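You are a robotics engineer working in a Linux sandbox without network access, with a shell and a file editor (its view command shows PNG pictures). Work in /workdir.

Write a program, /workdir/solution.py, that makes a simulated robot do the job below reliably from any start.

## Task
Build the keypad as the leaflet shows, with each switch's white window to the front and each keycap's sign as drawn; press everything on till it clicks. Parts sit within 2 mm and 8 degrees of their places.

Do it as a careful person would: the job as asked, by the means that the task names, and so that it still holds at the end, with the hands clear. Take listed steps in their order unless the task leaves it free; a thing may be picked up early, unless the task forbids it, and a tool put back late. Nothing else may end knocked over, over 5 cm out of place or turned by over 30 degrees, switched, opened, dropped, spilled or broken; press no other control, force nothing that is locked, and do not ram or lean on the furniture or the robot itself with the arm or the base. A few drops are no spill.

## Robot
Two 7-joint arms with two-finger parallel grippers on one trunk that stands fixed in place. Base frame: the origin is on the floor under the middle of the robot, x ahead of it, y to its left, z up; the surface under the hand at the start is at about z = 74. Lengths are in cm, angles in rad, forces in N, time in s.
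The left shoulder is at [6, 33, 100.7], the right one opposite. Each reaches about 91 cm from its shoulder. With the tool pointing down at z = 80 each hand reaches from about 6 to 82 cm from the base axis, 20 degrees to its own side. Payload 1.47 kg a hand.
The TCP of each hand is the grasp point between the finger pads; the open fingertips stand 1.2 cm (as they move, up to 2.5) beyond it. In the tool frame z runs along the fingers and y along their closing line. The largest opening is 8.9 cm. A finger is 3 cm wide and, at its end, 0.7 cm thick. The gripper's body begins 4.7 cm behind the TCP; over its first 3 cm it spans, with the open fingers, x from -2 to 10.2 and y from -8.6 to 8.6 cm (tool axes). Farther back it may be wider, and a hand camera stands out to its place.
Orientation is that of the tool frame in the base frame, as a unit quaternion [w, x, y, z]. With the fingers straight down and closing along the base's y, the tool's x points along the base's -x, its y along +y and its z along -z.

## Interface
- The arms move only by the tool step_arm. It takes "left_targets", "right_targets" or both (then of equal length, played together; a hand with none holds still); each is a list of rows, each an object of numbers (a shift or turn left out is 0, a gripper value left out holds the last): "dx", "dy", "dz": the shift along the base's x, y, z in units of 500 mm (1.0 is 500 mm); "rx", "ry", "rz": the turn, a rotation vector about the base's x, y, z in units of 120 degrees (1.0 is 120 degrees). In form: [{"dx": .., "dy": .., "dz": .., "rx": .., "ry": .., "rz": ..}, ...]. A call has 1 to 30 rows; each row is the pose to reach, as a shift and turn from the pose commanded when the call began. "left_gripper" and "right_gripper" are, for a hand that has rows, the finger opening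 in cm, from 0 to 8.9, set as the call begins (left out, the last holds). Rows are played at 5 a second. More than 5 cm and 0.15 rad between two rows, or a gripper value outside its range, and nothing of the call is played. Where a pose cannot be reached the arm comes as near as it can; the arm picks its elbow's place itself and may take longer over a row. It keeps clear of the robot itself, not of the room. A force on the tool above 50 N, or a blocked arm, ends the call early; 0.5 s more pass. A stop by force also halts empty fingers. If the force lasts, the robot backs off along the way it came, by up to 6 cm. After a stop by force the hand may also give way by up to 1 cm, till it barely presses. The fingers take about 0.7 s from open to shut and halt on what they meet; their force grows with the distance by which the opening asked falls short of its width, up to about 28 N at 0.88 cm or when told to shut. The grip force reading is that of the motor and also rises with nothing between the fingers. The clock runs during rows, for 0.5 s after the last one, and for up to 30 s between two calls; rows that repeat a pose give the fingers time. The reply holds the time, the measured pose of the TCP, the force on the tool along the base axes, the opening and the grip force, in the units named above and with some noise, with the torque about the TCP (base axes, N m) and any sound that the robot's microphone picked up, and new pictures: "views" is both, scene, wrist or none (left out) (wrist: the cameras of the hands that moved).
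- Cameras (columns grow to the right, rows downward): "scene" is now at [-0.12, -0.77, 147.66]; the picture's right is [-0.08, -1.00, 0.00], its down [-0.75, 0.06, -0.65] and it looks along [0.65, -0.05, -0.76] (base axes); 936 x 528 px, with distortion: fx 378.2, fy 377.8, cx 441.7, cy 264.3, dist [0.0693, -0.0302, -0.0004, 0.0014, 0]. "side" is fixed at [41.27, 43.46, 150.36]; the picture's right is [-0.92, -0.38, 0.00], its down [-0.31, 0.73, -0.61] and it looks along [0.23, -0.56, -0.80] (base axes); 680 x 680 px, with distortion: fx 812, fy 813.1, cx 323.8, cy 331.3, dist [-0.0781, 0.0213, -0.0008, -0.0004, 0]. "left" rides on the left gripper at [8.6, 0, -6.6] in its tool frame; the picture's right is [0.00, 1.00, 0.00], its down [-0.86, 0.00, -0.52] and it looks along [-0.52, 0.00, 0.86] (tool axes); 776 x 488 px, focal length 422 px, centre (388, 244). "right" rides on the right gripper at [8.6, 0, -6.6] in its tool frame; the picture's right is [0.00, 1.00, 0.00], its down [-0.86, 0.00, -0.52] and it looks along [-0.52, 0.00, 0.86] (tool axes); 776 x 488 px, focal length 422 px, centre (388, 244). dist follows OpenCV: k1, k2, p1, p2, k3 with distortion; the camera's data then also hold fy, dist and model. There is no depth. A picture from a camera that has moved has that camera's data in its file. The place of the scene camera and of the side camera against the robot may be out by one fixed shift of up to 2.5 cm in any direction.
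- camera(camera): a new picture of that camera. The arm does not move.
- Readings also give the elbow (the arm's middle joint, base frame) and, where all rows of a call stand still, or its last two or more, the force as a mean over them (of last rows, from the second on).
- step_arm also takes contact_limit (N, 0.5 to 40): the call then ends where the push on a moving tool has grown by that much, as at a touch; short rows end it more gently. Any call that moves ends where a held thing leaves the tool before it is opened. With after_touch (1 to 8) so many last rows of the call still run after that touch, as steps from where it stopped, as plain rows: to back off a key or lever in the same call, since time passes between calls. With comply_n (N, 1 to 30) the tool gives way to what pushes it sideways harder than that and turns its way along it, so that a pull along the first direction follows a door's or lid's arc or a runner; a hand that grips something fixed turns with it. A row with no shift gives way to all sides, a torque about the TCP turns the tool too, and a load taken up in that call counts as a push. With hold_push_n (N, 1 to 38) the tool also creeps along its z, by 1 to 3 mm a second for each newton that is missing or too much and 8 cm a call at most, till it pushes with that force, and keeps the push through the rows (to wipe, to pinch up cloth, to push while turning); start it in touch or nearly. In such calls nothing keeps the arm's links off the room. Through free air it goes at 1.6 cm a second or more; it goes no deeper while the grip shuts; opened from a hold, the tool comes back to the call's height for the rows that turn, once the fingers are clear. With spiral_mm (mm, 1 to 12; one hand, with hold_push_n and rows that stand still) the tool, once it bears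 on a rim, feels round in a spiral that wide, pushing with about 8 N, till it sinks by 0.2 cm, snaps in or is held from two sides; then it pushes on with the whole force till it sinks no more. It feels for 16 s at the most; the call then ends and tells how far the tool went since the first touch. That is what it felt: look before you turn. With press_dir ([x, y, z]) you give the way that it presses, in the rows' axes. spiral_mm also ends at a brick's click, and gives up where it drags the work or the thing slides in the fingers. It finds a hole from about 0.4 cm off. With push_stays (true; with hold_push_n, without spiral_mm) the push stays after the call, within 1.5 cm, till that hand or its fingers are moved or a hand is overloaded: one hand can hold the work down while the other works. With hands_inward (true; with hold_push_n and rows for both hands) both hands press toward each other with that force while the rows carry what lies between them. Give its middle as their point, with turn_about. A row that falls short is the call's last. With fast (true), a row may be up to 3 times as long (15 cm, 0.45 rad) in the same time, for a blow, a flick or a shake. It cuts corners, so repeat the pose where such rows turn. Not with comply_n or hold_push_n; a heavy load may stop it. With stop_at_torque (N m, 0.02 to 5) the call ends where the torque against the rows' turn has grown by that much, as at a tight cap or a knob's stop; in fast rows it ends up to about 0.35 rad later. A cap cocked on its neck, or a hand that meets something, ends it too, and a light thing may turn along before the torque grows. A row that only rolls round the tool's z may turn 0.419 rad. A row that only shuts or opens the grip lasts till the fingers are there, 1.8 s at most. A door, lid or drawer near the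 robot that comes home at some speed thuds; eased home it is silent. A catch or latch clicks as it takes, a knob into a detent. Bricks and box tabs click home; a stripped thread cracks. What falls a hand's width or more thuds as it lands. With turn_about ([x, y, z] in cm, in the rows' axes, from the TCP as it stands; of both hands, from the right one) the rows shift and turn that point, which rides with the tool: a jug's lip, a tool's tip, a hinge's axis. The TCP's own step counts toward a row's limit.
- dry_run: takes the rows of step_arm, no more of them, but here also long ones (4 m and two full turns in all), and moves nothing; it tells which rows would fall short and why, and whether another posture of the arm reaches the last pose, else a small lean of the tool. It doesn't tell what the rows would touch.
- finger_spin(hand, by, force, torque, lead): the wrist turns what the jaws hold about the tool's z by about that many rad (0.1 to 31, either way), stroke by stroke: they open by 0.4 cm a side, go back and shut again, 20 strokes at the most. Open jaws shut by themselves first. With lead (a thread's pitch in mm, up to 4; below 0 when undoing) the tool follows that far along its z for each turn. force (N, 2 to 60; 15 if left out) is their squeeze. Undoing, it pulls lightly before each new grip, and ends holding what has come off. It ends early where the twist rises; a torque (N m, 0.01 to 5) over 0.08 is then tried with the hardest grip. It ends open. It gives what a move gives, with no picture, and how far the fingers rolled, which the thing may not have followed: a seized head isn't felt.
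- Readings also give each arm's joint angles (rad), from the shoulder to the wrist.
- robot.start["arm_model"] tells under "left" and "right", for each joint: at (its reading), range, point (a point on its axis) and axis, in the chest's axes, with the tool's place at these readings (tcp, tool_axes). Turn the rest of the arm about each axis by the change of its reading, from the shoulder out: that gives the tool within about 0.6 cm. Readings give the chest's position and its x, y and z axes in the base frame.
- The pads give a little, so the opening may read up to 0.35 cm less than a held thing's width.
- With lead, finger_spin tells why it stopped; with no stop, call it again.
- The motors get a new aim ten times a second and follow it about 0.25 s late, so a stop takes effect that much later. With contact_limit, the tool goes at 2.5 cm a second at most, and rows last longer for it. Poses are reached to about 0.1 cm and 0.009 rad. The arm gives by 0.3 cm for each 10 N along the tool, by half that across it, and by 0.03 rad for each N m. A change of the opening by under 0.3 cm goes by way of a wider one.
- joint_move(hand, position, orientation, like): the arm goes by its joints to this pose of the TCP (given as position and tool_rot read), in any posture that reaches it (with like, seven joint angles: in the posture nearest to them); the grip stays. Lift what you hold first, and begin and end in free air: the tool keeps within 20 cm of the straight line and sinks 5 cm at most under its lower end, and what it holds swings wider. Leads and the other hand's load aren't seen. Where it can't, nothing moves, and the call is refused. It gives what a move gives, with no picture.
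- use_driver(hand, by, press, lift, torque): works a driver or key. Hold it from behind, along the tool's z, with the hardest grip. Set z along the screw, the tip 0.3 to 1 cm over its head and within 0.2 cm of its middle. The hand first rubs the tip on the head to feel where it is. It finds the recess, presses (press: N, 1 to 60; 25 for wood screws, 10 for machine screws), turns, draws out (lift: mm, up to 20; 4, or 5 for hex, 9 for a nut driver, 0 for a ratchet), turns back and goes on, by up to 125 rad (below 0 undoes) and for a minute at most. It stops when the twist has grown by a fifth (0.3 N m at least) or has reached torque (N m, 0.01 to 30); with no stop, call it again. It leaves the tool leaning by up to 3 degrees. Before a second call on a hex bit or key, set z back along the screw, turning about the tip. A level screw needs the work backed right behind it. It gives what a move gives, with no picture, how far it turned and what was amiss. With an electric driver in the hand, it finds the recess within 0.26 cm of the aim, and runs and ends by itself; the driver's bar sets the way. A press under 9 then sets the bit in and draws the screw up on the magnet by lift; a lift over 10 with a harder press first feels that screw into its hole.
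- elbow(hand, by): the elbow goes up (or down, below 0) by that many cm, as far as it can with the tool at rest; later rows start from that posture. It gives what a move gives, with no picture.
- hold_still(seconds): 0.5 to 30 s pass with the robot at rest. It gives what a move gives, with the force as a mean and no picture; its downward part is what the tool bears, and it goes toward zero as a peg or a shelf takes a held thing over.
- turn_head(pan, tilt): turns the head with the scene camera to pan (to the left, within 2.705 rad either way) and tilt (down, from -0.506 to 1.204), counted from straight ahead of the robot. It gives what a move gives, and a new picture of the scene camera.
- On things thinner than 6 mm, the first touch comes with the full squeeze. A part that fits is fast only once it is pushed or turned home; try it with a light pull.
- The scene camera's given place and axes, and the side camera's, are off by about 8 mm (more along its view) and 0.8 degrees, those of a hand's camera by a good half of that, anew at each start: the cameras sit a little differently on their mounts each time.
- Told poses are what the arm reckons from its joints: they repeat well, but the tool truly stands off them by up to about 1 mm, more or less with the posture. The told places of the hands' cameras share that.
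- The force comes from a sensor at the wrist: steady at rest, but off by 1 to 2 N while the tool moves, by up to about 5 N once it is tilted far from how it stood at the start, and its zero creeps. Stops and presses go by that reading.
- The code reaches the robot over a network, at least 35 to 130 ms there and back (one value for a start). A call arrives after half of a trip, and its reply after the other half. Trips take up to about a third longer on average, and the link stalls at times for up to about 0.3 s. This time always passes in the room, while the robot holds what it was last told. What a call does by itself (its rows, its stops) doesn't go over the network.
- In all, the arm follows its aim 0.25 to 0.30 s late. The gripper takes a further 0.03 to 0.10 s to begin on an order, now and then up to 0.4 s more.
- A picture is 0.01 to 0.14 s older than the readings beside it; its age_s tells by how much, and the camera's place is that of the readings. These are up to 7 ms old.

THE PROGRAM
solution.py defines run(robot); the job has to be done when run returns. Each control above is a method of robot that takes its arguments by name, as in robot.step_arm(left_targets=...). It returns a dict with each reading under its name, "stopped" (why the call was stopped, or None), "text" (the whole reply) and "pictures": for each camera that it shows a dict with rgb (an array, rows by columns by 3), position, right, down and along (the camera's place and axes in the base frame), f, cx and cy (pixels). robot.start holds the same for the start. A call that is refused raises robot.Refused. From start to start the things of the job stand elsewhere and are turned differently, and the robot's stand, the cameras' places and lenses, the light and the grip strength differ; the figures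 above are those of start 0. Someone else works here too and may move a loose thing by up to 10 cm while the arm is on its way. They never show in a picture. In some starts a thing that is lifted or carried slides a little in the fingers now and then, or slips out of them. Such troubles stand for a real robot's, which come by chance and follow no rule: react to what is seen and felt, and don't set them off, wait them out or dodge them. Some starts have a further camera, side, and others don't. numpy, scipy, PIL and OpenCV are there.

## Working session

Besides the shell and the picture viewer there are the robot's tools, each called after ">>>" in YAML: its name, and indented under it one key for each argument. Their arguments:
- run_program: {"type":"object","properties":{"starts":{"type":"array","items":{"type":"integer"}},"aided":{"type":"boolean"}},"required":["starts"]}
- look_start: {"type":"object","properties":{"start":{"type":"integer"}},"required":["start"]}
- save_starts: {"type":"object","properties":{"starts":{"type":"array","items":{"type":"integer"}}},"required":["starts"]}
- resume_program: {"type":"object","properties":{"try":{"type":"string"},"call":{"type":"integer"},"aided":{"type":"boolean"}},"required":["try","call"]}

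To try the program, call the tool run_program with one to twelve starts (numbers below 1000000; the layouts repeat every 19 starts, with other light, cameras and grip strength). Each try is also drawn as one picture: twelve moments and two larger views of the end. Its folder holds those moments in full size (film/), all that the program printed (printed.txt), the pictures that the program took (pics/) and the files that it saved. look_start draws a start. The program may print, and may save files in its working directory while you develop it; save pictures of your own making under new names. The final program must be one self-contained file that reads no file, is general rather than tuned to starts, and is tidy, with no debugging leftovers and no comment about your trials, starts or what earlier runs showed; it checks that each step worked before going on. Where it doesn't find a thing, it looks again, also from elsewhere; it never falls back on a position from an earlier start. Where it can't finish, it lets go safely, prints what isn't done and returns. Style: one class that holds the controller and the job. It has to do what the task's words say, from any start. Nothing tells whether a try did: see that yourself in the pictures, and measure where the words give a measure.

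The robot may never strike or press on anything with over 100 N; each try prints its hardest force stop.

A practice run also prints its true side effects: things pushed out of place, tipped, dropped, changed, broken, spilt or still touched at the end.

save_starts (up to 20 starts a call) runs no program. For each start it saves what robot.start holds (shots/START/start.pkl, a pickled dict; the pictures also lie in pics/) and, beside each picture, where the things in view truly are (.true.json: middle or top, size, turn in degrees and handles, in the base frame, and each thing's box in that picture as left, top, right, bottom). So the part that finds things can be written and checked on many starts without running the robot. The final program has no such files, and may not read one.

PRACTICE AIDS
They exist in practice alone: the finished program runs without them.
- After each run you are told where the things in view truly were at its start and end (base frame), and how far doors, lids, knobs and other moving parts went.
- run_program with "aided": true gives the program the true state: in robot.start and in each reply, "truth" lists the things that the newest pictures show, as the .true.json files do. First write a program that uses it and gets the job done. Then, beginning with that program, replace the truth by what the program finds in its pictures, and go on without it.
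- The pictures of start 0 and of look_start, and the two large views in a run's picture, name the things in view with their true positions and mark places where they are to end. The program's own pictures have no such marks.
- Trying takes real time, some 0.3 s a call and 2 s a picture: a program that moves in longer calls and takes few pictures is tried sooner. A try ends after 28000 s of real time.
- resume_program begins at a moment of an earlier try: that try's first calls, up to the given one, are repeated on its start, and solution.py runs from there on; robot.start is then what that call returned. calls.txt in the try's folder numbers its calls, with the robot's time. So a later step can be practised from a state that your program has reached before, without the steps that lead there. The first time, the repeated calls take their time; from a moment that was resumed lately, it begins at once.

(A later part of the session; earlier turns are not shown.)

```bash
cd /workdir && cat src/a_geometry.py src/b_parts.py src/c_vision.py
```

```text
"""Builds the keypad of the leaflet: switches, screen, two rows of keycaps, knobs.

Every part has a small polygon model.  The hand cameras find a part by comparing drawn models
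with the picture and measure its pose by fitting the model's edges.  A planner picks the hand
and the grasp that suit both the part's pose and its seat, and each part is pressed till it clicks.
Lengths are in cm, forces in N, angles in rad; a pose is a 4 x 4 matrix.
"""
from contextlib import suppress
from itertools import product
from operator import itemgetter
from types import SimpleNamespace as Record

import cv2
import numpy as np
from scipy import ndimage
from scipy.spatial import ConvexHull, cKDTree
from scipy.spatial.transform import Rotation

X, Y, Z = np.eye(3)
SAME, DEG = np.eye(4), np.pi / 180
first = itemgetter(0)


# ---------------------------------------------------------------- poses

def shift(at):
    pose = np.eye(4)
    pose[:3, 3] = at
    return pose


def turn(vector):
    pose = np.eye(4)
    pose[:3, :3] = cv2.Rodrigues(np.asarray(vector, float))[0]
    return pose


def inverse(pose):
    return np.linalg.inv(pose)


def moved(pose, points):
    return np.asarray(points) @ pose[:3, :3].T + pose[:3, 3]


def origin(pose):
    return pose[:3, 3]


def placed(pose, at):
    """The pose's orientation at another position."""
    return shift(at - origin(pose)) @ pose


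def nudged(pose, step):
    """The pose shifted by step[:3] and turned about its own origin by step[3:]."""
    return placed(turn(step[3:6]) @ pose, origin(pose) + step[:3])


def levelled(pose):
    """The pose with only its turn about the vertical."""
    return shift(origin(pose)) @ turn(np.arctan2(pose[1, 0], pose[0, 0]) * Z)


def difference(start, goal):
    """The step that nudges one pose into the other."""
    spin = Rotation.from_matrix(goal[:3, :3] @ start[:3, :3].T).as_rotvec()
    return np.r_[origin(goal) - origin(start), spin]


def length(vectors):
    return np.linalg.norm(vectors, axis=-1)


def unit(vectors):
    return vectors / (length(vectors)[..., None] + 1e-9)


def tilt(pose):
    return np.arccos(np.clip(pose[2, 2], -1, 1))


def grid(*axes):
    return np.stack(np.meshgrid(*axes, indexing="ij"), -1).reshape(-1, len(axes))


# ---------------------------------------------------------------- models

def outline(half_x, half_y, z, radius=0.0, x=0.0, y=0.0, steps=3):
    """A level rectangle with rounded corners."""
    corners = []
    for k, (sx, sy) in enumerate([(1, 1), (-1, 1), (-1, -1), (1, -1)]):
        for angle in np.linspace(k, k + 1, steps + 1 if radius else 1) * np.pi / 2:
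            corners.append([x + sx * (half_x - radius) + radius * np.cos(angle),
                            y + sy * (half_y - radius) + radius * np.sin(angle), z])
    return np.array(corners)


def circle(radius, z, x=0.0, y=0.0, sides=20):
    angles = np.arange(sides) * 2 * np.pi / sides
    return np.c_[x + radius * np.cos(angles), y + radius * np.sin(angles), np.full(sides, z)]


def solid(low, high, colour, marks=(), side=None):
    """The faces between two outlines, then flat marks on them: (corners, colour, group)."""
    walls = [np.array([low[k - 1], low[k], high[k], high[k - 1]]) for k in range(len(low))]
    return ([(low, colour, "under"), (high, colour, "top")]
            + [(wall, side or colour, "side") for wall in walls]
            + [(np.array(corners), paint, "mark") for corners, paint in marks])


def prism(ring, height, colour, marks=(), side=None):
    return solid(ring, ring + height * Z, colour, marks, side)


def model(*solids, spacing=0.12):
    """Joins convex solids that are stacked along z and samples their edges."""
    groups, faces, samples = {}, [], []
    for number, pieces in enumerate(solids):
        middle = np.vstack([pieces[0][0], pieces[1][0]]).mean(0)
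        for corners, colour, name in pieces:
            group = groups.setdefault((colour, name, number), len(groups))
            centre, following = corners.mean(0), np.roll(corners, -1, 0)
            normal = unit(np.cross(corners - centre, following - centre).sum(0))
            for a, b in zip(corners, following):
                count = max(1, round(length(b - a) / spacing))
                samples += [(a + (b - a) * (k + 0.5) / count, unit(b - a), len(faces),
                             min(1.0, length(b - a) / spacing)) for k in range(count)]
            faces.append((corners, centre, normal * np.sign(normal @ (centre - middle)),
                          group, middle[2]))
    rings, centres, normals, group, level = zip(*faces)
    spots, tangents, face, weight = map(np.array, zip(*samples))
    points, ends = np.vstack(rings), np.cumsum([len(ring) for ring in rings])
    return Record(points=points, spans=list(zip(np.r_[0, ends[:-1]], ends)),
                  centres=np.array(centres), normals=np.array(normals), group=np.array(group),
                  level=np.array(level), colours=np.array([key[0] for key in groups], float),
                  spots=spots, tangents=tangents, face=face, weight=weight,
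                  middle=(points.min(0) + points.max(0)) / 2,
                  radius=length(np.ptp(points, axis=0)) / 2)


# ---------------------------------------------------------------- the kit
# A part's x points to the back of the keypad, its y to the left and its z up.

WHITE, BLACK, STEEL, GOLD = (205, 202, 195), (30, 28, 28), (148, 150, 152), (160, 125, 55)
ANY_SHADE = (0, 0, 0)
MAT_BLUE, BOARD_BLUE, STEM_RED = (108, 135, 158), (43, 73, 130), (135, 52, 48)

PLAY = [[(-0.355, 0.48), (-0.355, -0.48), (0.48, 0)]]
FORWARD = [[(-0.51, 0.42), (-0.51, -0.42), (0.02, 0)], [(0, 0.42), (0, -0.42), (0.52, 0)]]
EJECT = [[(-0.475, -0.1), (0.475, -0.1), (0, 0.47)],
         [(-0.475, -0.42), (0.475, -0.42), (0.475, -0.22), (-0.475, -0.22)]]
SKIP = [[(-0.42, 0.4), (-0.42, -0.4), (0.23, 0)],
        [(0.26, -0.4), (0.445, -0.4), (0.445, 0.4), (0.26, 0.4)]]
ARROW = [[(-0.43, 0), (0.43, 0), (0, 0.51)],
         [(-0.145, -0.5), (0.145, -0.5), (0.145, 0), (-0.145, 0)]]

# The leaflet's keycaps, back row then front row, from the left: colour, sign, its way, ink.
KEYCAPS = {"blue keycap": ((45, 76, 130), FORWARD, -1, WHITE),
           "green keycap": ((52, 115, 65), PLAY, 1, WHITE),
           "purple keycap": ((94, 68, 130), FORWARD, 1, WHITE),
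           "red keycap": ((150, 56, 51), EJECT, 1, WHITE),
           "white keycap": ((180, 180, 175), SKIP, -1, BLACK),
           "yellow keycap": ((165, 145, 50), SKIP, 1, BLACK),
           "orange keycap": ((180, 98, 47), ARROW, -1, WHITE),
           "pink keycap": ((180, 117, 146), ARROW, 1, BLACK)}
HOLES = list(product((0.2, -3.8), (4.8, 2.7, 0.6, -1.5)))
SHAFTS = [(0.2, -4.8), (-3.8, -4.8)]
SCREEN_PLACE = (4.105, 1.655)
POCKETS = list(product((3.0, -3.0), (4.8, 1.6, -1.6, -4.8)))
TABLE, BODY_HEIGHT, TRAY_HEIGHT, MAT_HEIGHT, RAIL_HEIGHT = 74.0, 1.7, 1.0, 0.7, 0.4


def body_model():
    grey, dark = (62, 64, 72), (15, 25, 15)
    marks = [(outline(0.722, 0.722, 0, 0, x, y), dark) for x, y in HOLES]
    marks += [(outline(1.215, 2.22, 0, 0, *SCREEN_PLACE), WHITE),
              (outline(1.115, 2.12, 0, 0, *SCREEN_PLACE), grey),
              (outline(0.27, 0.72, 0, 0, SCREEN_PLACE[0] + 0.595, SCREEN_PLACE[1]), dark)]
    shafts = [piece for x, y in SHAFTS for piece in (prism(circle(0.585, 0, x, y, 6), 0.23, STEEL),
                                                     prism(circle(0.3, 0.23, x, y, 12), 1.02, STEEL))]
    return model(prism(outline(6.0, 6.8, -1.5, 0.65), 1.5, grey, marks, side=(45, 55, 70)),
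                 *shafts, spacing=0.2)


def switch_model():
    def square(half, z):
        return outline(half, half, z, 0.06, steps=1)

    window = [(outline(0.17, 0.415, 0.65, 0, x=-0.535), WHITE),
              ([(-0.705, -0.415, 0.65), (-0.705, 0.415, 0.65), (-0.72, 0.415, 0.25),
                (-0.72, -0.415, 0.25)], WHITE)]
    cross = [(outline(*halves, 1.02), (95, 40, 36)) for halves in ((0.19, 0.06), (0.06, 0.19))]
    pins = [prism(outline(0.02, 0.085, -0.8, 0, 0.42, y), 0.3, GOLD) for y in (-0.32, 0.32)]
    return model(prism(circle(0.19, -0.8, sides=8), 0.3, BLACK), *pins,
                 solid(square(0.6, -0.5), square(0.7, -0.3), BLACK),
                 prism(square(0.7, -0.3), 0.3, BLACK),
                 prism(square(0.785, 0), 0.03, BLACK),
                 solid(square(0.72, 0.03), outline(0.667, 0.638, 0.65, 0.06, steps=1), BLACK, window),
                 prism(square(0.3, 0.65), 0.28, STEM_RED),
                 solid(square(0.3, 0.93), square(0.23, 1.02), STEM_RED, cross), spacing=0.08)


def keycap_model(colour, sign, way, ink):
    shoulder = outline(0.865, 0.865, 1.0, 0.14, steps=2)
    marks = [([(way * up, -way * right, 1.055) for right, up in piece], ink) for piece in sign]
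    shade = tuple(0.55 * value for value in colour)
    hollows = [(outline(0.75, 0.75, 0), shade), (outline(0.45, 0.45, 0.13), colour), (outline(0.3, 0.3, 0.13), shade)]
    return model(solid(outline(0.895, 0.895, 0, 0.14, steps=2), shoulder, colour, hollows),
                 solid(shoulder, outline(0.81, 0.81, 1.055, 0.1, steps=2), colour, marks), spacing=0.08)


def screen_model():
    shoulder = outline(1.0, 2.0, 0.96, 0.11, steps=2)
    marks = [(outline(0.52, 1.645, 1.0, 0, x=-0.237), ANY_SHADE)]
    marks += [(circle(0.11, 1.0, 0.615, y, 8), STEEL) for y in (-0.45, -0.15, 0.15, 0.45)]
    return model(prism(outline(0.25, 0.7, -0.7, 0, x=0.595), 0.7, BLACK),
                 solid(shoulder - 0.96 * Z, shoulder, BOARD_BLUE),
                 solid(shoulder, outline(0.96, 1.96, 1.0, 0.11, steps=2), BOARD_BLUE, marks), spacing=0.1)


BODY = body_model()
TRAY = model(prism(outline(4.6, 6.5, -TRAY_HEIGHT, 0.4), TRAY_HEIGHT, WHITE,
                   [(outline(0.735, 0.735, 0, 0, x, y), (70, 72, 75)) for x, y in POCKETS]), spacing=0.2)
HOLDER = model(prism(outline(1.2, 2.2, -0.95, 0.2), 0.95, WHITE,
                     [(outline(0.27, 0.73, 0, 0, x=0.59), (80, 80, 80))]))
SWITCH, SCREEN = switch_model(), screen_model()
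KNOB = model(prism(circle(1.1, 0), 1.47, STEEL, [(circle(0.32, 0), BLACK)], side=ANY_SHADE), spacing=0.1)

# A finger's z points outward from its pad and its y from the tip toward the wrist.
FINGER = model(prism(outline(1.46, 1.91, 0, 0.3, y=2.045), 0.21, BLACK),
               prism(outline(1.5, 2.13, 0.21, 0.28, y=2.13), 0.51, BLACK),
               prism(outline(0.75, 2.65, 0.72, 0.7, y=3.35), 0.69, BLACK), spacing=0.2)
KNUCKLE = model(prism(outline(1.5, 1.7, 0.2, y=5.8), 1.9, BLACK),
                solid(outline(1.5, 1.4, 2.1, y=6.1), outline(1.5, 0.2, 5.0, y=7.3), BLACK), spacing=1.0)


def tip_depth(width):
    """How far the fingertips stand beyond the TCP at this opening."""
    return 2.46 - 5.83 + np.sqrt(5.83 ** 2 - (width / 2 - 0.8) ** 2)


def finger_poses(width):
    one = shift([0, width / 2, tip_depth(width)]) @ turn(-90 * DEG * X)
    return [one, turn(np.pi * Z) @ one]


def middle_of(part):
    return moved(part.pose, part.kind.shape.middle)


def lying(shape, down):
    """The model's pose on level ground, over the origin, with that direction downward."""
    axis = np.cross(down, -Z)
    pose = turn(np.arccos(np.clip(-down[2], -1, 1)) * (unit(axis) if length(axis) > 1e-4 else X))
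    return shift([*-moved(pose, shape.middle)[:2], -moved(pose, shape.points)[:, 2].min()]) @ pose


def all_round(count):
    """Directions that are evenly spread over the sphere."""
    z, angle = np.linspace(-1, 1, count), 2.4 * np.arange(count)
    return np.c_[np.sqrt(1 - z ** 2)[:, None] * np.c_[np.cos(angle), np.sin(angle)], z]


def stable_poses(shape):
    """All ways in which the model can lie."""
    points = shape.points - shape.centres.mean(0) * Z * 0.5 - shape.middle * Z * 0.5
    downs = []
    for *down, offset in sorted(ConvexHull(points).equations.tolist(), key=lambda face: -face[3]):
        rocked = unit(np.array(down) + 0.1 * grid(*[(-1, 0, 1)] * 3))
        steady = (rocked @ points.T).max(1).min() > -offset - 1e-3
        if steady and all(other @ down < 0.96 for other in downs):
            downs.append(np.array(down))
    return [lying(shape, down) for down in downs]


# ---------------------------------------------------------------- pictures
# A view is a picture with its camera: rgb, focal length f, centre, pose, and the fingers in it.

EDGE_WEIGHT = 0.1


def pixels(view, points):
    """Projects points that are given in the camera's own frame."""
    return points[..., :2] / np.maximum(points[..., 2:], 0.3) * view.f + view.centre


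def project(view, points):
    return pixels(view, moved(inverse(view.pose), points))


def on_level(view, spots, z):
    """Where the rays through these pixels meet the height z."""
    flat = (np.asarray(spots, float) - view.centre) / view.f
    rays = np.concatenate([flat, np.ones_like(flat[..., :1])], -1) @ view.pose[:3, :3].T
    return origin(view.pose) + rays * (z - view.pose[2, 3]) / np.minimum(rays[..., 2:], -0.05)


def sample(image, spots, method=cv2.INTER_LINEAR):
    return cv2.remap(image, spots.astype("f4"), None, method, borderMode=cv2.BORDER_REPLICATE)


def paint(canvas, view, shape, pose, values, zoom=1):
    """Draws a model, posed in the camera's frame, with one value for each face."""
    eye = origin(inverse(pose))
    spots = (pixels(view, moved(pose, shape.points)) + 0.5) * zoom - 0.5
    spots = np.round(np.clip(spots, -3e4, 3e4) * 16).astype("i4")
    facing = ((eye - shape.centres) * shape.normals).sum(1) > 0
    order = np.argsort(-abs(shape.level - eye[2]), kind="stable")
    for k in order[facing[order]]:
        cv2.fillConvexPoly(canvas, spots[slice(*shape.spans[k])], values[k], shift=4)


def cover(view, things):
    """The pixels that posed models take up, with a margin."""
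    mask = np.zeros(view.rgb.shape[:2], "u1")
    for shape, pose in things:
        paint(mask, view, shape, inverse(view.pose) @ pose, [1] * len(shape.spans))
    return cv2.dilate(mask, np.ones((7, 7), "u1"))


def edge_profiles(view, things, pose, reach):
    """Samples the visible edges of a group of models and reads the picture across each.

    Returns the samples in the group's frame, their pixels, normals and weights, and how much
    the picture looks like that edge at each half pixel within the reach.
    """
    height, width = view.hidden.shape
    labels = np.zeros((2 * height, 2 * width), "i4")
    firsts = np.cumsum([1] + [len(shape.colours) for shape, _ in things])
    depths = [-length(origin(pose @ own)) for _, own in things[1:]]
    rows = []
    for k in [0, *(1 + np.argsort(depths))]:
        shape, own = things[k]
        here = pose @ own
        paint(labels, view, shape, here, (firsts[k] + shape.group).tolist(), 2)
        rays = unit(origin(inverse(here)) - shape.centres)
        front = ((rays * shape.normals).sum(1) > 0.03)[shape.face]
        face = shape.face[front]
        rows.append((moved(own, shape.spots[front]), shape.tangents[front] @ own[:3, :3].T,
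                     moved(own, shape.centres[face]), firsts[k] + shape.group[face],
                     shape.weight[front]))
    points, tangents, centres, label, weight = map(np.concatenate, zip(*rows))
    spots = pixels(view, moved(pose, points))
    along = unit(pixels(view, moved(pose, points + 0.01 * tangents)) - spots)
    normals = along[:, ::-1] * [1, -1]
    normals *= np.sign(((spots - pixels(view, moved(pose, centres))) * normals).sum(1))[:, None]

    def look_up(image, at, zoom):
        column, row = np.clip((at + 0.5) * zoom, 0, np.array(image.shape[::-1]) - 1).astype(int).T
        return image[row, column]

    within, inner, outer, beyond = (look_up(labels, spots + side * normals, 2)
                                    for side in (-3.0, -0.8, 1.0, 3.0))
    colours = np.vstack([np.zeros(3)] + [shape.colours for shape, _ in things])
    contrast = colours[inner] - colours[outer]
    crease = (outer > 0) & (length(contrast) < 35)
    keep = ((inner == label) & (outer != label) & (look_up(view.hidden, spots, 1) == 0)
            & (~crease | (within == inner) & (beyond == outer))
            & (spots > 4).all(1) & (spots < [width - 5, height - 5]).all(1))
    if keep.sum() < 12:
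        return None
    weight = weight * np.where(crease, 0.15, np.where(outer > 0, 1.0, 0.7))
    known = colours[inner].any(1) & colours[outer].any(1) & ~crease
    points, spots, along, normals, contrast, known, weight = (
        a[keep] for a in (points, spots, along, normals, contrast, known, weight))
    steps = np.arange(-2 * reach - 3, 2 * reach + 4) / 2
    lines = spots[:, None] + steps[:, None] * normals[:, None]
    seen = sum(sample(view.rgb, lines + k * along[:, None]) for k in (-1, 0, 1)) / 3
    slope = seen[:, 1:-5] + seen[:, 2:-4] - seen[:, 4:-2] - seen[:, 5:-1]
    slope /= 25 + 0.5 * ndimage.uniform_filter1d(seen.mean(2), 9, axis=1)[:, 3:-3, None]
    tint = contrast - contrast.mean(1, keepdims=True)
    as_drawn = (slope * unit(contrast)[:, None]).sum(2)
    in_any_light = 3 * (slope * unit(tint)[:, None]).sum(2) * (length(tint) > 35)[:, None]
    response = np.minimum(length(slope), np.where(known[:, None], np.maximum(as_drawn, in_any_light), np.inf))
    return points, spots, normals, weight, response


def edge_targets(view, things, pose, reach):
    """Pairs edge samples with the edges of the picture; a wide reach first slides all together."""
    profiles = edge_profiles(view, things, pose, reach)
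    if profiles is None:
        return np.zeros((0, 3)), np.zeros((0, 2)), np.zeros((0, 2)), np.zeros(0), np.zeros(0)
    points, spots, normals, weight, response = profiles
    steps = np.arange(-2 * reach, 2 * reach + 1) / 2
    rows = np.arange(len(spots))
    expected = np.zeros(len(spots))
    if reach > 3:
        slides = grid(*[np.arange(1 - reach, reach)] * 2)
        slides = slides[length(slides) <= reach - 1]
        index = np.round(2 * (slides @ normals.T + reach)).astype(int)
        score = np.tanh(np.maximum(response, 0))[rows, index] @ weight
        expected = normals @ slides[np.argmax(score * (1 - 0.1 * length(slides) / reach))]
    peaks = (response[:, 1:-1] >= response[:, :-2]) & (response[:, 1:-1] > response[:, 2:])
    near = np.exp(-0.5 * ((steps[1:-1] - expected[:, None]) / min(reach * 0.6, 2.5)) ** 2)
    best = 1 + np.argmax(peaks * response[:, 1:-1] * near, axis=1)
    before, top, after = (response[rows, best + k] for k in (-1, 0, 1))
    offset = steps[best] + np.clip(0.25 * (after - before) / (2 * top - before - after + 1e-6), -1, 1)
    trust = peaks[rows, best - 1] * np.clip((top - 0.15) / 0.35, 0, 1)
    return points, spots + offset[:, None] * normals, normals, weight, trust


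def align(sightings, poses_of, sigmas, reaches):
    """Finds the parameters for which the models' edges lie on those of the pictures.

    A sighting is a view and a group of models, and poses_of gives each group's pose in its
    camera's frame.  The sigmas say how far from zero the parameters may be.  Returns the
    parameters and, for each sighting, the share of its edges that fit.
    """
    sigmas = np.asarray(sigmas, float)
    x = np.zeros(len(sigmas))
    for reach in reaches:
        pairs = [edge_targets(*sighting, pose, reach) for sighting, pose in zip(sightings, poses_of(x))]

        def misses(x):
            return [((pixels(view, moved(pose, points)) - targets) * normals).sum(1)
                    for (view, _), pose, (points, targets, normals, _, _)
                    in zip(sightings, poses_of(x), pairs)]

        weight = np.concatenate([pair[3] * pair[4] for pair in pairs]) * EDGE_WEIGHT
        for scale in (reach, reach / 2, 1.0, 0.6):
            miss = np.concatenate(misses(x))
            slopes = np.array([np.concatenate(misses(x + step)) - miss
                               for step in 1e-4 * np.eye(len(x))]) / 1e-4
            weighted = slopes * weight / (1 + (miss / scale) ** 2)
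            x = x - np.linalg.solve(weighted @ slopes.T + np.diag(sigmas ** -2),
                                    weighted @ miss + x / sigmas ** 2)
    return x, [pair[3] @ (pair[4] * (abs(miss) < 0.9)) / max(pair[3].sum(), 15)
               for miss, pair in zip(misses(x), pairs)]


def fit(views, things, pose, sigmas, reaches=(6, 3, 2), axes=SAME):
    """Refines a pose from pictures.  Its sigmas are for shifts along and turns about the axes."""
    cameras = [inverse(view.pose) for view in views]

    def pose_of(x):
        return nudged(pose, (x[:6].reshape(2, 3) @ axes[:3, :3].T).ravel())

    def poses_of(x):
        slack = x[6:].reshape(-1, 3)
        return [camera @ shift(off) @ pose_of(x) for camera, off in zip(cameras, [*slack, -slack.sum(0)])]

    x, shares = align([(view, things) for view in views], poses_of, [*sigmas, *[0.05] * 3 * (len(views) - 1)], reaches)
    return pose_of(x), np.mean(shares)
```

```bash
cd /workdir && cat src/d_finding.py src/e_planning.py
```

```text
# ---------------------------------------------------------------- finding things

SLIDING, TUMBLING = [0.3, 0.3, 0.06, 0.01, 0.01, 0.2], [0.3, 0.3, 0.3, 0.2, 0.2, 0.2]


def overhead(view, centre, half, density):
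    """The picture as a camera at the same place would see it looking straight down."""
    size = 2 * int(half * density) + 1
    top = Record(pose=placed(turn(np.pi * X), origin(view.pose)), centre=np.zeros(2),
                 f=density * (view.pose[2, 3] - centre[2]))
    top.centre = size // 2 - project(top, centre)
    spots = grid(np.arange(size), np.arange(size))[:, ::-1].reshape(size, size, 2)
    spots = project(view, on_level(top, spots, centre[2]))
    blur = 0.4 * view.f / length(centre - origin(view.pose)) / density
    top.rgb = sample(cv2.GaussianBlur(view.rgb, (0, 0), max(blur, 0.3)), spots)
    top.hidden = cv2.remap(view.hidden, spots.astype("f4"), None, cv2.INTER_NEAREST, borderValue=1)
    return top


def edge_field(rgb):
    """The direction of the edge at each pixel, whichever side is the brighter."""
    shade = np.log(rgb.astype("f4") + 20)
    field = ((cv2.Sobel(shade, -1, 1, 0) + 1j * cv2.Sobel(shade, -1, 0, 1)) ** 2).sum(2)
    field /= abs(field) + 0.15
    return np.dstack([field.real, field.imag]).astype("f4")


def hue(rgb):
    shade = np.log(rgb + 20.0)
    return shade - shade.mean(-1, keepdims=True)


def features(rgb, shape):
    """Colours with their hue stressed; only hue where glass may gleam, only edges for mirroring metal."""
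    if shape is KNOB:
        return edge_field(rgb)
    shade = 0 if shape is SCREEN else np.log(rgb + 20.0)
    return (shade + 3.5 * hue(rgb)).astype("f4")


def likeness_map(seen, template, shape):
    drawn = features(template, shape)
    if shape is KNOB:
        return cv2.matchTemplate(seen, drawn, cv2.TM_CCORR) / (1e-6 + 0.8 * length(drawn).sum())
    return cv2.matchTemplate(seen, drawn, cv2.TM_CCOEFF_NORMED)


def likenesses(view, things, seeds, shifts):
    """Yields for each seed pose how like the picture the models are at each of the shifts."""
    shape, eye = things[0][0], origin(view.pose)
    centre, density = moved(seeds[0], shape.middle), 12 / np.sqrt(shape.radius)
    sight = centre + shifts - eye
    slides = np.round((eye - centre + sight * (centre - eye)[2] / sight[:, 2:])[:, :2] * density).astype(int)
    reach = abs(slides).max()
    top = overhead(view, centre, reach / density + shape.radius / max(unit(eye - centre)[2], 0.4) + 0.5, density)
    if top.hidden.mean() > 0.9:
        yield from [np.zeros(len(shifts))] * len(seeds)
        return
    ground = np.median(top.rgb[top.hidden == 0], axis=0)
    top.rgb[top.hidden > 0] = ground
    spots = project(top, np.vstack([moved(seed, shape.points) for seed in seeds]))
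    low = np.maximum(spots.min(0) - 2, reach).astype(int)
    high = np.minimum(spots.max(0) + 4, len(top.rgb) - reach).astype(int)
    window = features(top.rgb[low[1] - reach:high[1] + reach, low[0] - reach:high[0] + reach], shape)
    frame, camera = Record(f=top.f, centre=top.centre - low), inverse(top.pose)
    blank = np.tile(ground + 500 * (shape is KNOB), (*(2 * (high - low))[::-1], 1))
    index = (reach - slides[:, 1]) * (2 * reach + 1) + reach + slides[:, 0]
    for seed in seeds:
        canvas = blank.copy()
        for piece, own in things:
            light = 0.72 + 0.28 * (piece.normals @ (seed @ own)[2, :3])
            paint(canvas, frame, piece, camera @ seed @ own,
                  (piece.colours[piece.group] * light[:, None]).tolist(), 2)
        template = cv2.resize(canvas, None, fx=0.5, fy=0.5, interpolation=cv2.INTER_AREA)
        yield likeness_map(window, template, shape).ravel()[index]


def area(radius, step=0.09, lifts=0):
    """The shifts that cover a square, at one or several heights."""
    steps = step * np.arange(-int(radius / step), int(radius / step) + 1)
    return grid(steps, steps, lifts)


def search(views, things, seeds, shifts):
    """Shifts each seed pose to suit the pictures; returns (likeness, pose), the likeliest first."""
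    totals = map(sum, zip(*[likenesses(view, things, seeds, shifts) for view in views]))
    found = [(total.max() / len(views), shift(shifts[np.argmax(total)]) @ seed) for total, seed in zip(totals, seeds)]
    return sorted(found, key=first, reverse=True)


def recognise(views, things, seeds, shifts, sigmas, tries=4):
    """The best of the likeliest seeds once their edges are fitted: its score and its pose."""
    tried, best = [], (0.0, seeds[0])
    size = things[0][0].radius * views[0].f / length(origin(seeds[0]) - origin(views[0].pose))
    reaches = (int(np.clip(0.13 * size, 4, 12)), 3, 2)
    matches = search(views, things, seeds, shifts)
    for likeness, pose in matches:
        if len(tried) == tries or likeness < max(0.3, matches[0][0] - 0.12):
            break
        if all(length(difference(pose, other)[3:]) > 0.3 for other in tried):
            tried.append(pose)
            pose, share = fit(views, things, fit(views, things, pose, sigmas, reaches[:2])[0], sigmas, reaches[1:])
            likeness = max(0, search(views, things, [pose], area(0.2))[0][0])
            best = max(best, (np.sqrt(likeness * share), pose), key=first)
    return best


def turned_about(poses, at, steps=24):
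    return [shift(at) @ turn(2 * np.pi * k / steps * Z) @ pose for pose in poses for k in range(steps)]


def peaks(score, spacing, least, count):
    rows, columns = np.nonzero((score == ndimage.maximum_filter(score, spacing)) & (score > least))
    return np.c_[columns, rows][np.argsort(-score[rows, columns])[:count]]


def blobs(top, colour, size, count):
    """The middles of the patches of about this colour and size that stand out from the ground."""
    ground = cv2.medianBlur(np.clip(top.rgb, 0, 255).astype("u1"), 31)
    apart = length(np.log(top.rgb + 20.0) - np.log(ground + 20.0))
    apart += 2 * length(hue(top.rgb) - hue(ground))
    unlike = length(hue(top.rgb) - hue(colour)) / (0.08 + 0.25 * length(hue(colour)))
    shade = np.maximum(abs(np.log((top.rgb.sum(2) + 1) / colour.sum())) - 0.9, 0) / 0.2
    like = np.exp(-0.5 * (unlike ** 2 + shade ** 2)) * np.clip(apart / 0.4, 0, 1) * (top.hidden == 0)
    like = cv2.GaussianBlur(like, (0, 0), size)
    return peaks(like - cv2.GaussianBlur(like, (0, 0), 2 * size), int(5 * size), 0.04, count)


def discs(top, radius, count):
    """The middles of the round outlines of this radius."""
    half = int(radius) + 3
    inside = np.clip(radius + 0.5 - length(grid(*[np.arange(-half, half + 1)] * 2)), 0, 1)
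    template = np.dstack([(100 + 60 * inside).reshape(2 * half + 1, -1)] * 3)
    score = np.pad(likeness_map(edge_field(top.rgb), template, KNOB), half)
    return peaks(score * (top.hidden == 0), 2 * half, 0.25, count)


def colour_match(view, kind, pose):
    """How well the part's main colour in the picture suits its kind, from 0 to 1."""
    mask = np.zeros(view.hidden.shape, "u1")
    main = length(kind.shape.colours[kind.shape.group] - kind.colour) < 1
    paint(mask, view, kind.shape, inverse(view.pose) @ pose, (1 + main).tolist())
    patch = (mask == 2) & (view.hidden == 0)
    if patch.sum() < max(8, 0.08 * np.count_nonzero(mask)):
        return 0.95
    seen, wanted = np.median(view.rgb[patch], axis=0) + 1, kind.colour / kind.colour.sum()
    off = seen / seen.sum() - wanted
    paler = off @ (wanted - 1 / 3) / (0.02 + length(wanted - 1 / 3))
    return np.exp(-((off @ off - 1.04 * paler ** 2) / 0.07 ** 2) ** 2)


def identify(views, kind, seeds, sigmas, shifts=None, tries=4):
    """The score and pose of a part of this kind that lies about as one of the seeds does."""
    if shifts is None:
        shifts = area(0.5 + 0.4 * kind.shape.radius)
    score, pose = recognise(views, [(kind.shape, SAME)], seeds, shifts, sigmas, tries)
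    return score * np.median([colour_match(view, kind, pose) for view in views]), pose


def masked(view, things):
    return Record(**{**vars(view), "hidden": view.hidden | cover(view, things)})


def in_view(view, point, margin=25):
    column, row = project(view, point).astype(int)
    height, width = view.hidden.shape
    return (margin <= column < width - margin and margin <= row < height - margin
            and not view.hidden[row - margin:row + margin, column - margin:column + margin].any())


def is_mat(rgb):
    red, green, blue = np.moveaxis(rgb, -1, 0)
    return (blue > 1.15 * red) & (blue > 1.05 * green) & (blue > 45) & (red > 0.48 * blue)


def white_balance(rgb):
    """The gains that give the mat its known colour."""
    mat = rgb[is_mat(rgb)]
    return (MAT_BLUE / np.median(mat, axis=0) if len(mat) > 2000 else np.ones(3)).astype("f4")


def find_mat(views, body):
    """The work mat under the body, with a rail at each end, as posed models."""
    centre = origin(body) - BODY_HEIGHT * Z
    tops = [overhead(view, centre, 45, 6) for view in views]
    votes = sum(np.where(is_mat(top.rgb), 1, -1) * (top.hidden == 0) for top in tops)
    blue = ndimage.label(ndimage.binary_opening(votes > 0, iterations=2))[0]
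    rows, columns = np.nonzero(blue == np.argmax(np.bincount(blue.ravel()) * (np.arange(blue.max() + 1) > 0)))
    corners = on_level(tops[0], cv2.boxPoints(cv2.minAreaRect(np.c_[columns, rows])), centre[2])
    depth, width = sorted([corners[1] - corners[0], corners[2] - corners[1]], key=length)
    pose = shift(corners.mean(0)) @ turn(np.arctan2(depth[1], depth[0]) * Z)
    half_x, half_y = length(depth) / 2 + 0.15, length(width) / 2
    rails = [prism(outline(half_x, 0.4, 0, y=side * (half_y + 0.3)), RAIL_HEIGHT, BLACK) for side in (-1, 1)]
    return model(prism(outline(half_x, half_y, -MAT_HEIGHT), MAT_HEIGHT, MAT_BLUE), *rails, spacing=9), pose


def stereo(one, other):
    """The points in space that two views agree on, apart from the mat."""
    base = origin(other.pose) - origin(one.pose)
    ahead = one.pose[:3, 2] + other.pose[:3, 2]
    ahead = unit(ahead - unit(base) * (ahead @ unit(base)))
    f, size = one.f / 1.5, np.array([600, 380])
    spots = grid(np.arange(size[1]), np.arange(size[0]))[:, ::-1].reshape(*size[::-1], 2)
    rays = np.dstack([(spots - size / 2) / f, np.ones(size[::-1])])
    rays = rays @ np.array([unit(base), np.cross(ahead, unit(base)), ahead])
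    span = 16 * int(f * length(base) / 20 / 16 + 1)
    pictures, hidden = [], []
    for view in (one, other):
        at = pixels(view, rays @ view.pose[:3, :3]).astype("f4")
        pictures.append(np.clip(sample(cv2.GaussianBlur(view.rgb, (0, 0), 0.7), at), 0, 255).astype("u1"))
        hidden.append(cv2.remap(view.hidden, at, None, cv2.INTER_NEAREST, borderValue=1))
    matcher = cv2.StereoSGBM_create(0, span, 5, 600, 4000, 1, 0, 12, 200, 1, cv2.STEREO_SGBM_MODE_SGBM_3WAY)
    disparity = matcher.compute(*[np.pad(rgb, ((0, 0), (span, 0), (0, 0))) for rgb in pictures])[:, span:] / 16
    partner = spots - disparity[..., None] * [1, 0]
    unlike = cv2.blur(length(hue(sample(pictures[1], partner)) - hue(pictures[0])), (5, 5))
    texture = cv2.blur(abs(cv2.Sobel(np.log(pictures[0].mean(2) + 20), -1, 1, 0)), (5, 5))
    blocked = ndimage.maximum_filter(hidden[0] | sample(hidden[1], partner, cv2.INTER_NEAREST), 7)
    good = (disparity > 20) & (blocked == 0) & (unlike < 0.08) & (texture > 0.1) & ~is_mat(pictures[0])
    return origin(one.pose) + rays[good] * (f * length(base) / disparity[good])[:, None]


def fingers_in(view):
    """The robot's own fingers as a sighting, without the linkage that half hides them."""
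    poses = finger_poses(view.width)
    hidden = cover(view, [(KNUCKLE, view.tool @ pose) for pose in poses])
    return Record(**{**vars(view), "hidden": hidden}), [(FINGER, pose) for pose in poses]


def mount_from_fingers(view):
    """A first estimate of how far the camera sits from its told place, from its own fingers."""
    sighting, told = fingers_in(view), inverse(view.told) @ view.tool
    results = []
    for ahead in np.arange(-1.6, 1.7, 0.4):
        x, shares = align([sighting], lambda x: [shift(-x - ahead * Z) @ told], [0.6, 0.6, 0.3],
                          (50, 10, 4))
        results.append((shares[0], np.r_[x + ahead * Z, 0, 0, 0]))
    return max(results, key=first)[1]


def calibrate(views, mount, body):
    """Fits the camera's mounting error and the body's pose to the body and fingers in the views."""
    count = len(views)

    def poses_of(x):
        cameras = [inverse(view.told @ nudged(SAME, mount + x[:6])) for view in views]
        slack = x[12:].reshape(count, 4)
        return ([camera @ shift(off[:3]) @ nudged(body, x[6:12]) for camera, off in zip(cameras, slack)]
                + [camera @ view.tool @ shift(off[3] * Y)
                   for camera, view, off in zip(cameras, views, slack)])

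    sightings = [(view, [(BODY, SAME)]) for view in views] + [fingers_in(view) for view in views]
    sigmas = [0.3] * 3 + [0.012] * 3 + [0.6] * 3 + [0.001, 0.001, 0.03] + [0.04, 0.04, 0.04, 0.06] * count
    x, shares = align(sightings, poses_of, sigmas, (20, 10, 5, 3, 2))
    return mount + x[:6], nudged(body, x[6:12]), np.array(shares)


# ---------------------------------------------------------------- room, reach and grasps
# The room is a map of heights.  Arrays of tool poses are judged all at once.

CELL, MAP_CORNER, MAP_SIZE = 0.1, np.array([25.0, -60.0]), (750, 1200)
SHOULDER = np.array([6.0, 33.0, 100.7])
ARM_LENGTH, WRIST_BEHIND, WRIST_ASIDE = 64.9, 24.7, 7.6
LEANS = DEG * np.r_[-180:180:15, np.outer([-1, 1], [5, 10, 22, 68, 112]).ravel()]


def cells(points):
    index = ((points[..., :2] - MAP_CORNER) / CELL + 0.5).astype(int)
    return np.clip(index[..., 0], 0, MAP_SIZE[0] - 1), np.clip(index[..., 1], 0, MAP_SIZE[1] - 1)


def stamped(heights, things):
    """The map with these posed models on it."""
    faces = []
    for shape, pose in things:
        points = moved(pose, shape.points)
        faces += [points[slice(*shape.spans[k])] for k in np.flatnonzero(shape.normals @ pose[2, :3] > 0.1)]
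    layer = np.zeros_like(heights)
    for face in sorted(faces, key=lambda face: face[:, 2].max()):
        corners = (face[:, :2] - MAP_CORNER)[:, ::-1] / CELL * 16
        cv2.fillConvexPoly(layer, corners.astype("i4"), float(face[:, 2].max()), shift=4)
    return np.maximum(heights, layer)


def widened(heights, margin):
    return cv2.dilate(heights, np.ones((2 * round(margin / CELL) + 1,) * 2, "u1"))


def obstacle_map(points, ground):
    """Heights of the clusters that stand on the ground; what is behind a tall one counts as tall."""
    points = points[points[:, 2] > ground[cells(points)] + 1.3]
    points = points[cKDTree(points).query_ball_point(points, 0.7, return_length=True) >= 20]
    voxels = tuple(((points - points.min(0, initial=1e3)) / 1.2).astype(int).T)
    filled = np.zeros([1 + axis.max(initial=0) for axis in voxels], bool)
    filled[voxels] = True
    cluster = ndimage.label(filled, np.ones((3, 3, 3)))[0][voxels]
    points = points[np.isin(cluster, cluster[points[:, 2] < ground.min() + 12])]
    heights = np.zeros_like(ground)
    np.maximum.at(heights, cells(points), points[:, 2])
    heights = cv2.morphologyEx(widened(heights, 0.2), cv2.MORPH_CLOSE, np.ones((31, 31), "u1"))
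    return np.maximum(heights, np.maximum.accumulate(heights * (heights > ground.min() + 7)))


def clearance(heights, poses, points):
    """For each pose, how high above the map the lowest of the points is."""
    world = points @ poses[:, :3, :3].transpose(0, 2, 1) + poses[:, None, :3, 3]
    return (world[..., 2] - heights[cells(world)]).min(1)


def hand_points(narrow, wide):
    """Points on the outside of a hand whose fingers move between these two openings."""
    end = [(0, 0), (0.4, 0), (0.8, 0), (1.2, 0), (1.41, 0.09), (1.5, 0.3), (1.5, 0.8), (1.5, 1.5), (1.5, 2.6)]
    finger = [(x, y, up) for x, up in end for y in (narrow / 2, wide / 2 + 0.2, wide / 2 + 0.72)]
    finger += [(x, wide / 2 + 1.41, up) for x, up in ((0, 0.7), (0.5, 0.9), (0.75, 1.4), (0.75, 2.6))]
    finger += [(1.5, wide / 2 + 2.1, 4.1), (2, max(5.5, wide / 2 + 4.2), 7.1)]
    finger = np.array(finger) * [1, 1, -1] + tip_depth(narrow) * Z
    camera = grid([2, 5, 8, 10.7], [-2.8, 0, 2.8], [-4.7, -9])
    housing = [circle(np.interp(back, (7.7, 19, 25), (5.4, 6, 7)), -back) for back in np.linspace(7.7, 25, 12)]
    quarters = [finger * [x, y, 1] for x, y in product((-1, 1), repeat=2)]
    return np.unique(np.vstack([*quarters, camera, *housing]), axis=0)


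def posture(side, tools):
    """The reach that the arm has left, how far its wrist is wound, and the way back along it.

    The winding is the angle from the way back to the hand's camera.  It cannot pass through zero.
    """
    x, z = tools[..., :3, 0], tools[..., :3, 2]
    back = SHOULDER * [1, side, 1] - tools[..., :3, 3] + WRIST_BEHIND * z
    along = (back * z).sum(-1)
    slack = ARM_LENGTH - np.hypot(along, length(back - along[..., None] * z) - WRIST_ASIDE)
    upright = x[..., :2] + z[..., :2] * (x[..., 2] / (1.000001 - z[..., 2]))[..., None]
    bearing = np.arctan2(back[..., 1], back[..., 0]) % (2 * np.pi)
    winding = side * (np.arctan2(upright[..., 1], upright[..., 0]) - bearing) % (2 * np.pi)
    return slack, winding, bearing


def strain(side, tools):
    """What these tool poses cost the arm; infinite where it cannot take them."""
    slack, winding, bearing = posture(side, tools)
    free = np.pi - abs(winding - np.pi)
    outward = -tools[..., 0, 2] * np.cos(bearing) - tools[..., 1, 2] * np.sin(bearing)
    cost = 0.15 * np.maximum(3.5 - slack, 0) ** 2 + 0.04 * winding + 2 * np.maximum(0.5 - free, 0)
    cost += 5 * np.maximum(outward - 0.55, 0)
    return np.where((slack > 1.2) & (free > 0.25), cost, np.inf)


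def attitude(yaw, pitch):
    """The tool pointing down with its camera toward the robot, then pitched and yawed."""
    return turn(yaw * Z) @ turn((np.pi + pitch) * Y)


def route(side, corners, stride):
    """Tool poses along the corners in steps that a row may make, turning the way the wrist can."""
    def numbers(pose):
        _, winding, bearing = posture(side, pose)
        axis = np.cross(-Z, pose[:3, 2])
        swing = unit(axis) * np.arctan2(length(axis), -pose[2, 2])
        return np.r_[origin(pose), swing, bearing + side * winding - np.pi]

    steps = [numbers(corners[0])]
    for corner in corners[1:]:
        change = numbers(corner) - steps[-1]
        count = np.ceil(max(length(change[:3]) / stride, length(change[3:]) / 0.125) - 1e-3)
        steps += list(steps[-1] + np.outer(np.arange(1, count + 1) / max(count, 1), change))
    return [shift(step[:3]) @ turn(step[3:6]) @ attitude(step[6], 0) for step in steps[1:] or steps]


def raised(tool, height):
    """The tool drawn upward so that its pads slide along what lies between them."""
    return shift(height * unit(Z - tool[2, 1] * tool[:3, 1])) @ tool


def fingertip_poses(point):
    """Tool poses in which a corner of the shut fingertips bears on a point from above."""
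    tools = []
    for yaw, pitch in DEG * grid(np.arange(0, 360, 15), [-40, -30, -20, -10, 10, 20, 30, 40]):
        tool = attitude(yaw, pitch)
        tools.append(shift(point - moved(tool, [-1.3 * np.sign(pitch), 0, tip_depth(0)])) @ tool)
    return np.array(tools)


def best_push(points, others, everything):
    """The arm, start pose and stroke of a fingertip push that brings a part to more room, if any.

    The part is given by its points, and the room by its heights without the part and with it.
    """
    low, high = points.min(0), points.max(0)
    centre, fingers, options = (low + high) / 2, hand_points(0, 0), []
    room = ndimage.distance_transform_edt(others < low[2] + 0.35) * CELL
    for tool in fingertip_poses(0 * X):
        way = unit(-tool[:3, 2] * [1, 1, 0])
        track = centre + np.outer(np.arange(1, 8, 0.5), way)
        cost = (0.1 * length(track - centre) - np.minimum(room[cells(track)], 3)
                + (others[cells(track)] < low[2] - 0.35) + 0.4 * np.maximum(track[:, 0] - 70, 0))
        cost[np.minimum.accumulate(room[cells(track)]) < min(room[cells(centre)], 0.9) - 0.2] = np.inf
        rear = centre + way * ((points - centre) @ way).min()
        for gap, aside, height in product((0.6, 1.0, 1.5), (-0.4, 0, 0.4), (low[2] + 0.3, high[2] - 0.45)):
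            start = shift([*(rear - gap * way + aside * np.cross(way, Z))[:2], height]) @ tool
            total = cost.min() + 0.2 * gap + abs(aside) + 0.4 * (height - low[2]) + tool[2, 2]
            stroke = track[np.argmin(cost)] - centre + gap * way
            options += [(total + strain(side, start), arm, start, stroke) for arm, side in enumerate((1, -1))]
    for cost, arm, start, stroke in sorted(options, key=first):
        if np.isfinite(cost) and clearance(everything, start[None], fingers)[0] > 0.12:
            path = np.array([shift(share * stroke) @ start for share in np.linspace(0, 1, 12)])
            if clearance(others, path, fingers).min() > 0.12 and np.isfinite(strain(1 - 2 * arm, path)).all():
                return arm, start, stroke
    return None


def grip(axis, width, widest, half, low, high, least=0.24):
    """All grasps that close along one axis of a part and cover at least that share of its flanks."""
    flank = grid(np.linspace(-half, half, 13), np.linspace(low, high, 9)) @ [np.cross(axis, Z), Z]
    tools, costs = [], []
    for closing, lean in product((axis, -axis), LEANS):
        frame = np.eye(4)
        frame[:3, :3] = turn(lean * closing)[:3, :3] @ np.c_[np.cross(closing, -Z), closing, -Z]
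        x, _, z = (flank @ frame[:3, :3]).T
        places = grid(x.mean() + np.arange(-1.6, 1.7, 0.2), np.arange(z.min() + 0.4, z.max() + 0.25, 0.08))
        touched = (np.clip((1.4 - abs(x - places[:, :1])) / 0.2, 0, 1)
                   * np.clip((places[:, 1:] - 0.05 - z) / 0.15, 0, 1)).mean(1)
        for (across, tip), share in zip(places[touched > least], touched[touched > least]):
            tools.append(frame @ shift([across, 0, tip - tip_depth(width)]))
            costs.append(-1.2 * np.log(share) + 0.1 * abs(across - x.mean()))
    opening = widest + 0.8
    return Record(tools=np.array(tools), costs=np.array(costs), width=width, widest=widest,
                  opening=opening, points=hand_points(width, opening))


def grasp_costs(grips, pose, heights, steepest):
    """What each grasp of a part in this pose costs each arm."""
    tight, roomy = heights
    columns = []
    for one in grips:
        tools = pose @ one.tools
        lean = np.arccos(np.clip(-tools[:, 2, 2], -1, 1))
        cost = np.full((2, len(tools)), np.inf)
        live = np.flatnonzero((lean < steepest) & (abs(tools[:, 2, 1]) < 0.6))
        cost[:, live] = [strain(side, tools[live]) for side in (1, -1)]
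        tips = one.points[one.points[:, 2] > 1.5]
        for points in (tips[::7], one.points):
            blocked = clearance(tight, tools[live], points) < 0.1
            cost[:, live[blocked]] = np.inf
            live = live[~blocked]
        crowded = np.clip((0.28 - clearance(roomy, tools[live], tips)) / 0.18, 0, 1)
        cost[:, live] += 0.6 * crowded + 2.2 * lean[live] ** 2 + 0.7 * lean[live]
        columns.append(cost)
    return np.hstack(columns)


def first_leg(own_costs, sources, goals, stops):
    """The start of the cheapest way from a source to a goal, by way of up to three stops.

    Each place has the costs of all grasps there.  A part that lies on its side or back must come
    to a stop where its top can be seen.  Returns the cost of the whole way, then the first leg's
    source, arm, grasp and end.
    """
    ends, to_go = goals + stops, np.r_[np.zeros(len(goals)), np.full(len(stops), np.inf)]

    def barred(place):
        return len(goals) * int(tilt(place.pose) > 1)

    for _ in range(4):
        onward = np.array([end.costs + own_costs + rest for end, rest in zip(ends, to_go)])
        leg = {skip: onward[skip:].min(0, initial=np.inf) for skip in (0, len(goals))}
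        to_go[len(goals):] = [(stop.costs + leg[barred(stop)]).min() + 2.0 for stop in stops]
    whole = np.array([source.costs + leg[barred(source)] for source in sources])
    number, arm, grasp = np.unravel_index(np.argmin(whole), whole.shape)
    onward[:barred(sources[number])] = np.inf
    return whole.min(), sources[number], arm, grasp, ends[np.argmin(onward[:, arm, grasp])]


def kind_of(name, shape, colour, grips, rests, seat_height, entry, count=1, **special):
    """A kind of part.  Its home is `seat_height` over the plate; it meets its seat `entry` above that.

    Between two grasps it may be let go in one of the `rests`: a direction of the part that points
    down, and a height over the ground.  It is the same after any of its `turns`.
    """
    fields = {"likely": stable_poses(shape), "turns": [SAME], "sliding": SLIDING, **special}
    any_way = fields["likely"] + [lying(shape, down) for down in all_round(72)]
    return Record(name=name, shape=shape, colour=np.array(colour, float), grips=grips, count=count,
                  rests=[shift(height * Z) @ lying(shape, unit(down)) for down, height in rests],
                  any_way=[shift(-moved(pose, shape.middle)) @ pose for pose in any_way],
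                  seat_height=seat_height, entry=entry, **fields)


SIDES = [X, -X, Y, -Y]
CAP_GRIPS = [grip(axis, 1.78, 1.8, 0.8, 0.05, 0.95) for axis in (X, Y)]
CAP_RESTS = [(-Z, 0), *[(0.5 * side - Z, 0) for side in SIDES], *[(side, 0.3) for side in SIDES]]
SWITCHES = kind_of("switch", SWITCH, STEM_RED,
                   [grip(X, 1.4, 1.57, 0.6, 0.08, 0.62), grip(Y, 1.36, 1.57, 0.6, 0.08, 0.62)],
                   [(side - 0.28 * Z, 0) for side in SIDES], 0, 0.5, 8)
SCREENS = kind_of("screen", SCREEN, BOARD_BLUE,
                  [grip(Y, 4.0, 4.2, 0.9, 0.05, 0.95, 0.1), grip(X, 2.0, 2.2, 1.9, 0.05, 0.95, 0.2)],
                  [(-0.5 * X - Z, 0), (-Z, 0), (X, 0.3), (-X, 0.3)], 0, 0.7)
CAPS = [kind_of(name, keycap_model(*look), look[0], CAP_GRIPS, CAP_RESTS, 0.6, 0.42)
        for name, look in KEYCAPS.items()]
KNOBS = kind_of("knob", KNOB, STEEL, [grip(X, 2.2, 2.3, 0.3, 0.1, 1.35)],
                [(-Z, 0), (0.5 * Y - Z, 0), (-0.5 * Y - Z, 0), (Y, 0), (-Y, 0)], 0.27, 1.0, 2,
                likely=[lying(KNOB, Y), lying(KNOB, Z)], sliding=[*SLIDING[:5], 1e-4],
                turns=[turn(angle * Z) for angle in np.arange(12) * 15 * DEG])
KINDS = [SWITCHES, SCREENS, *CAPS, KNOBS]
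```

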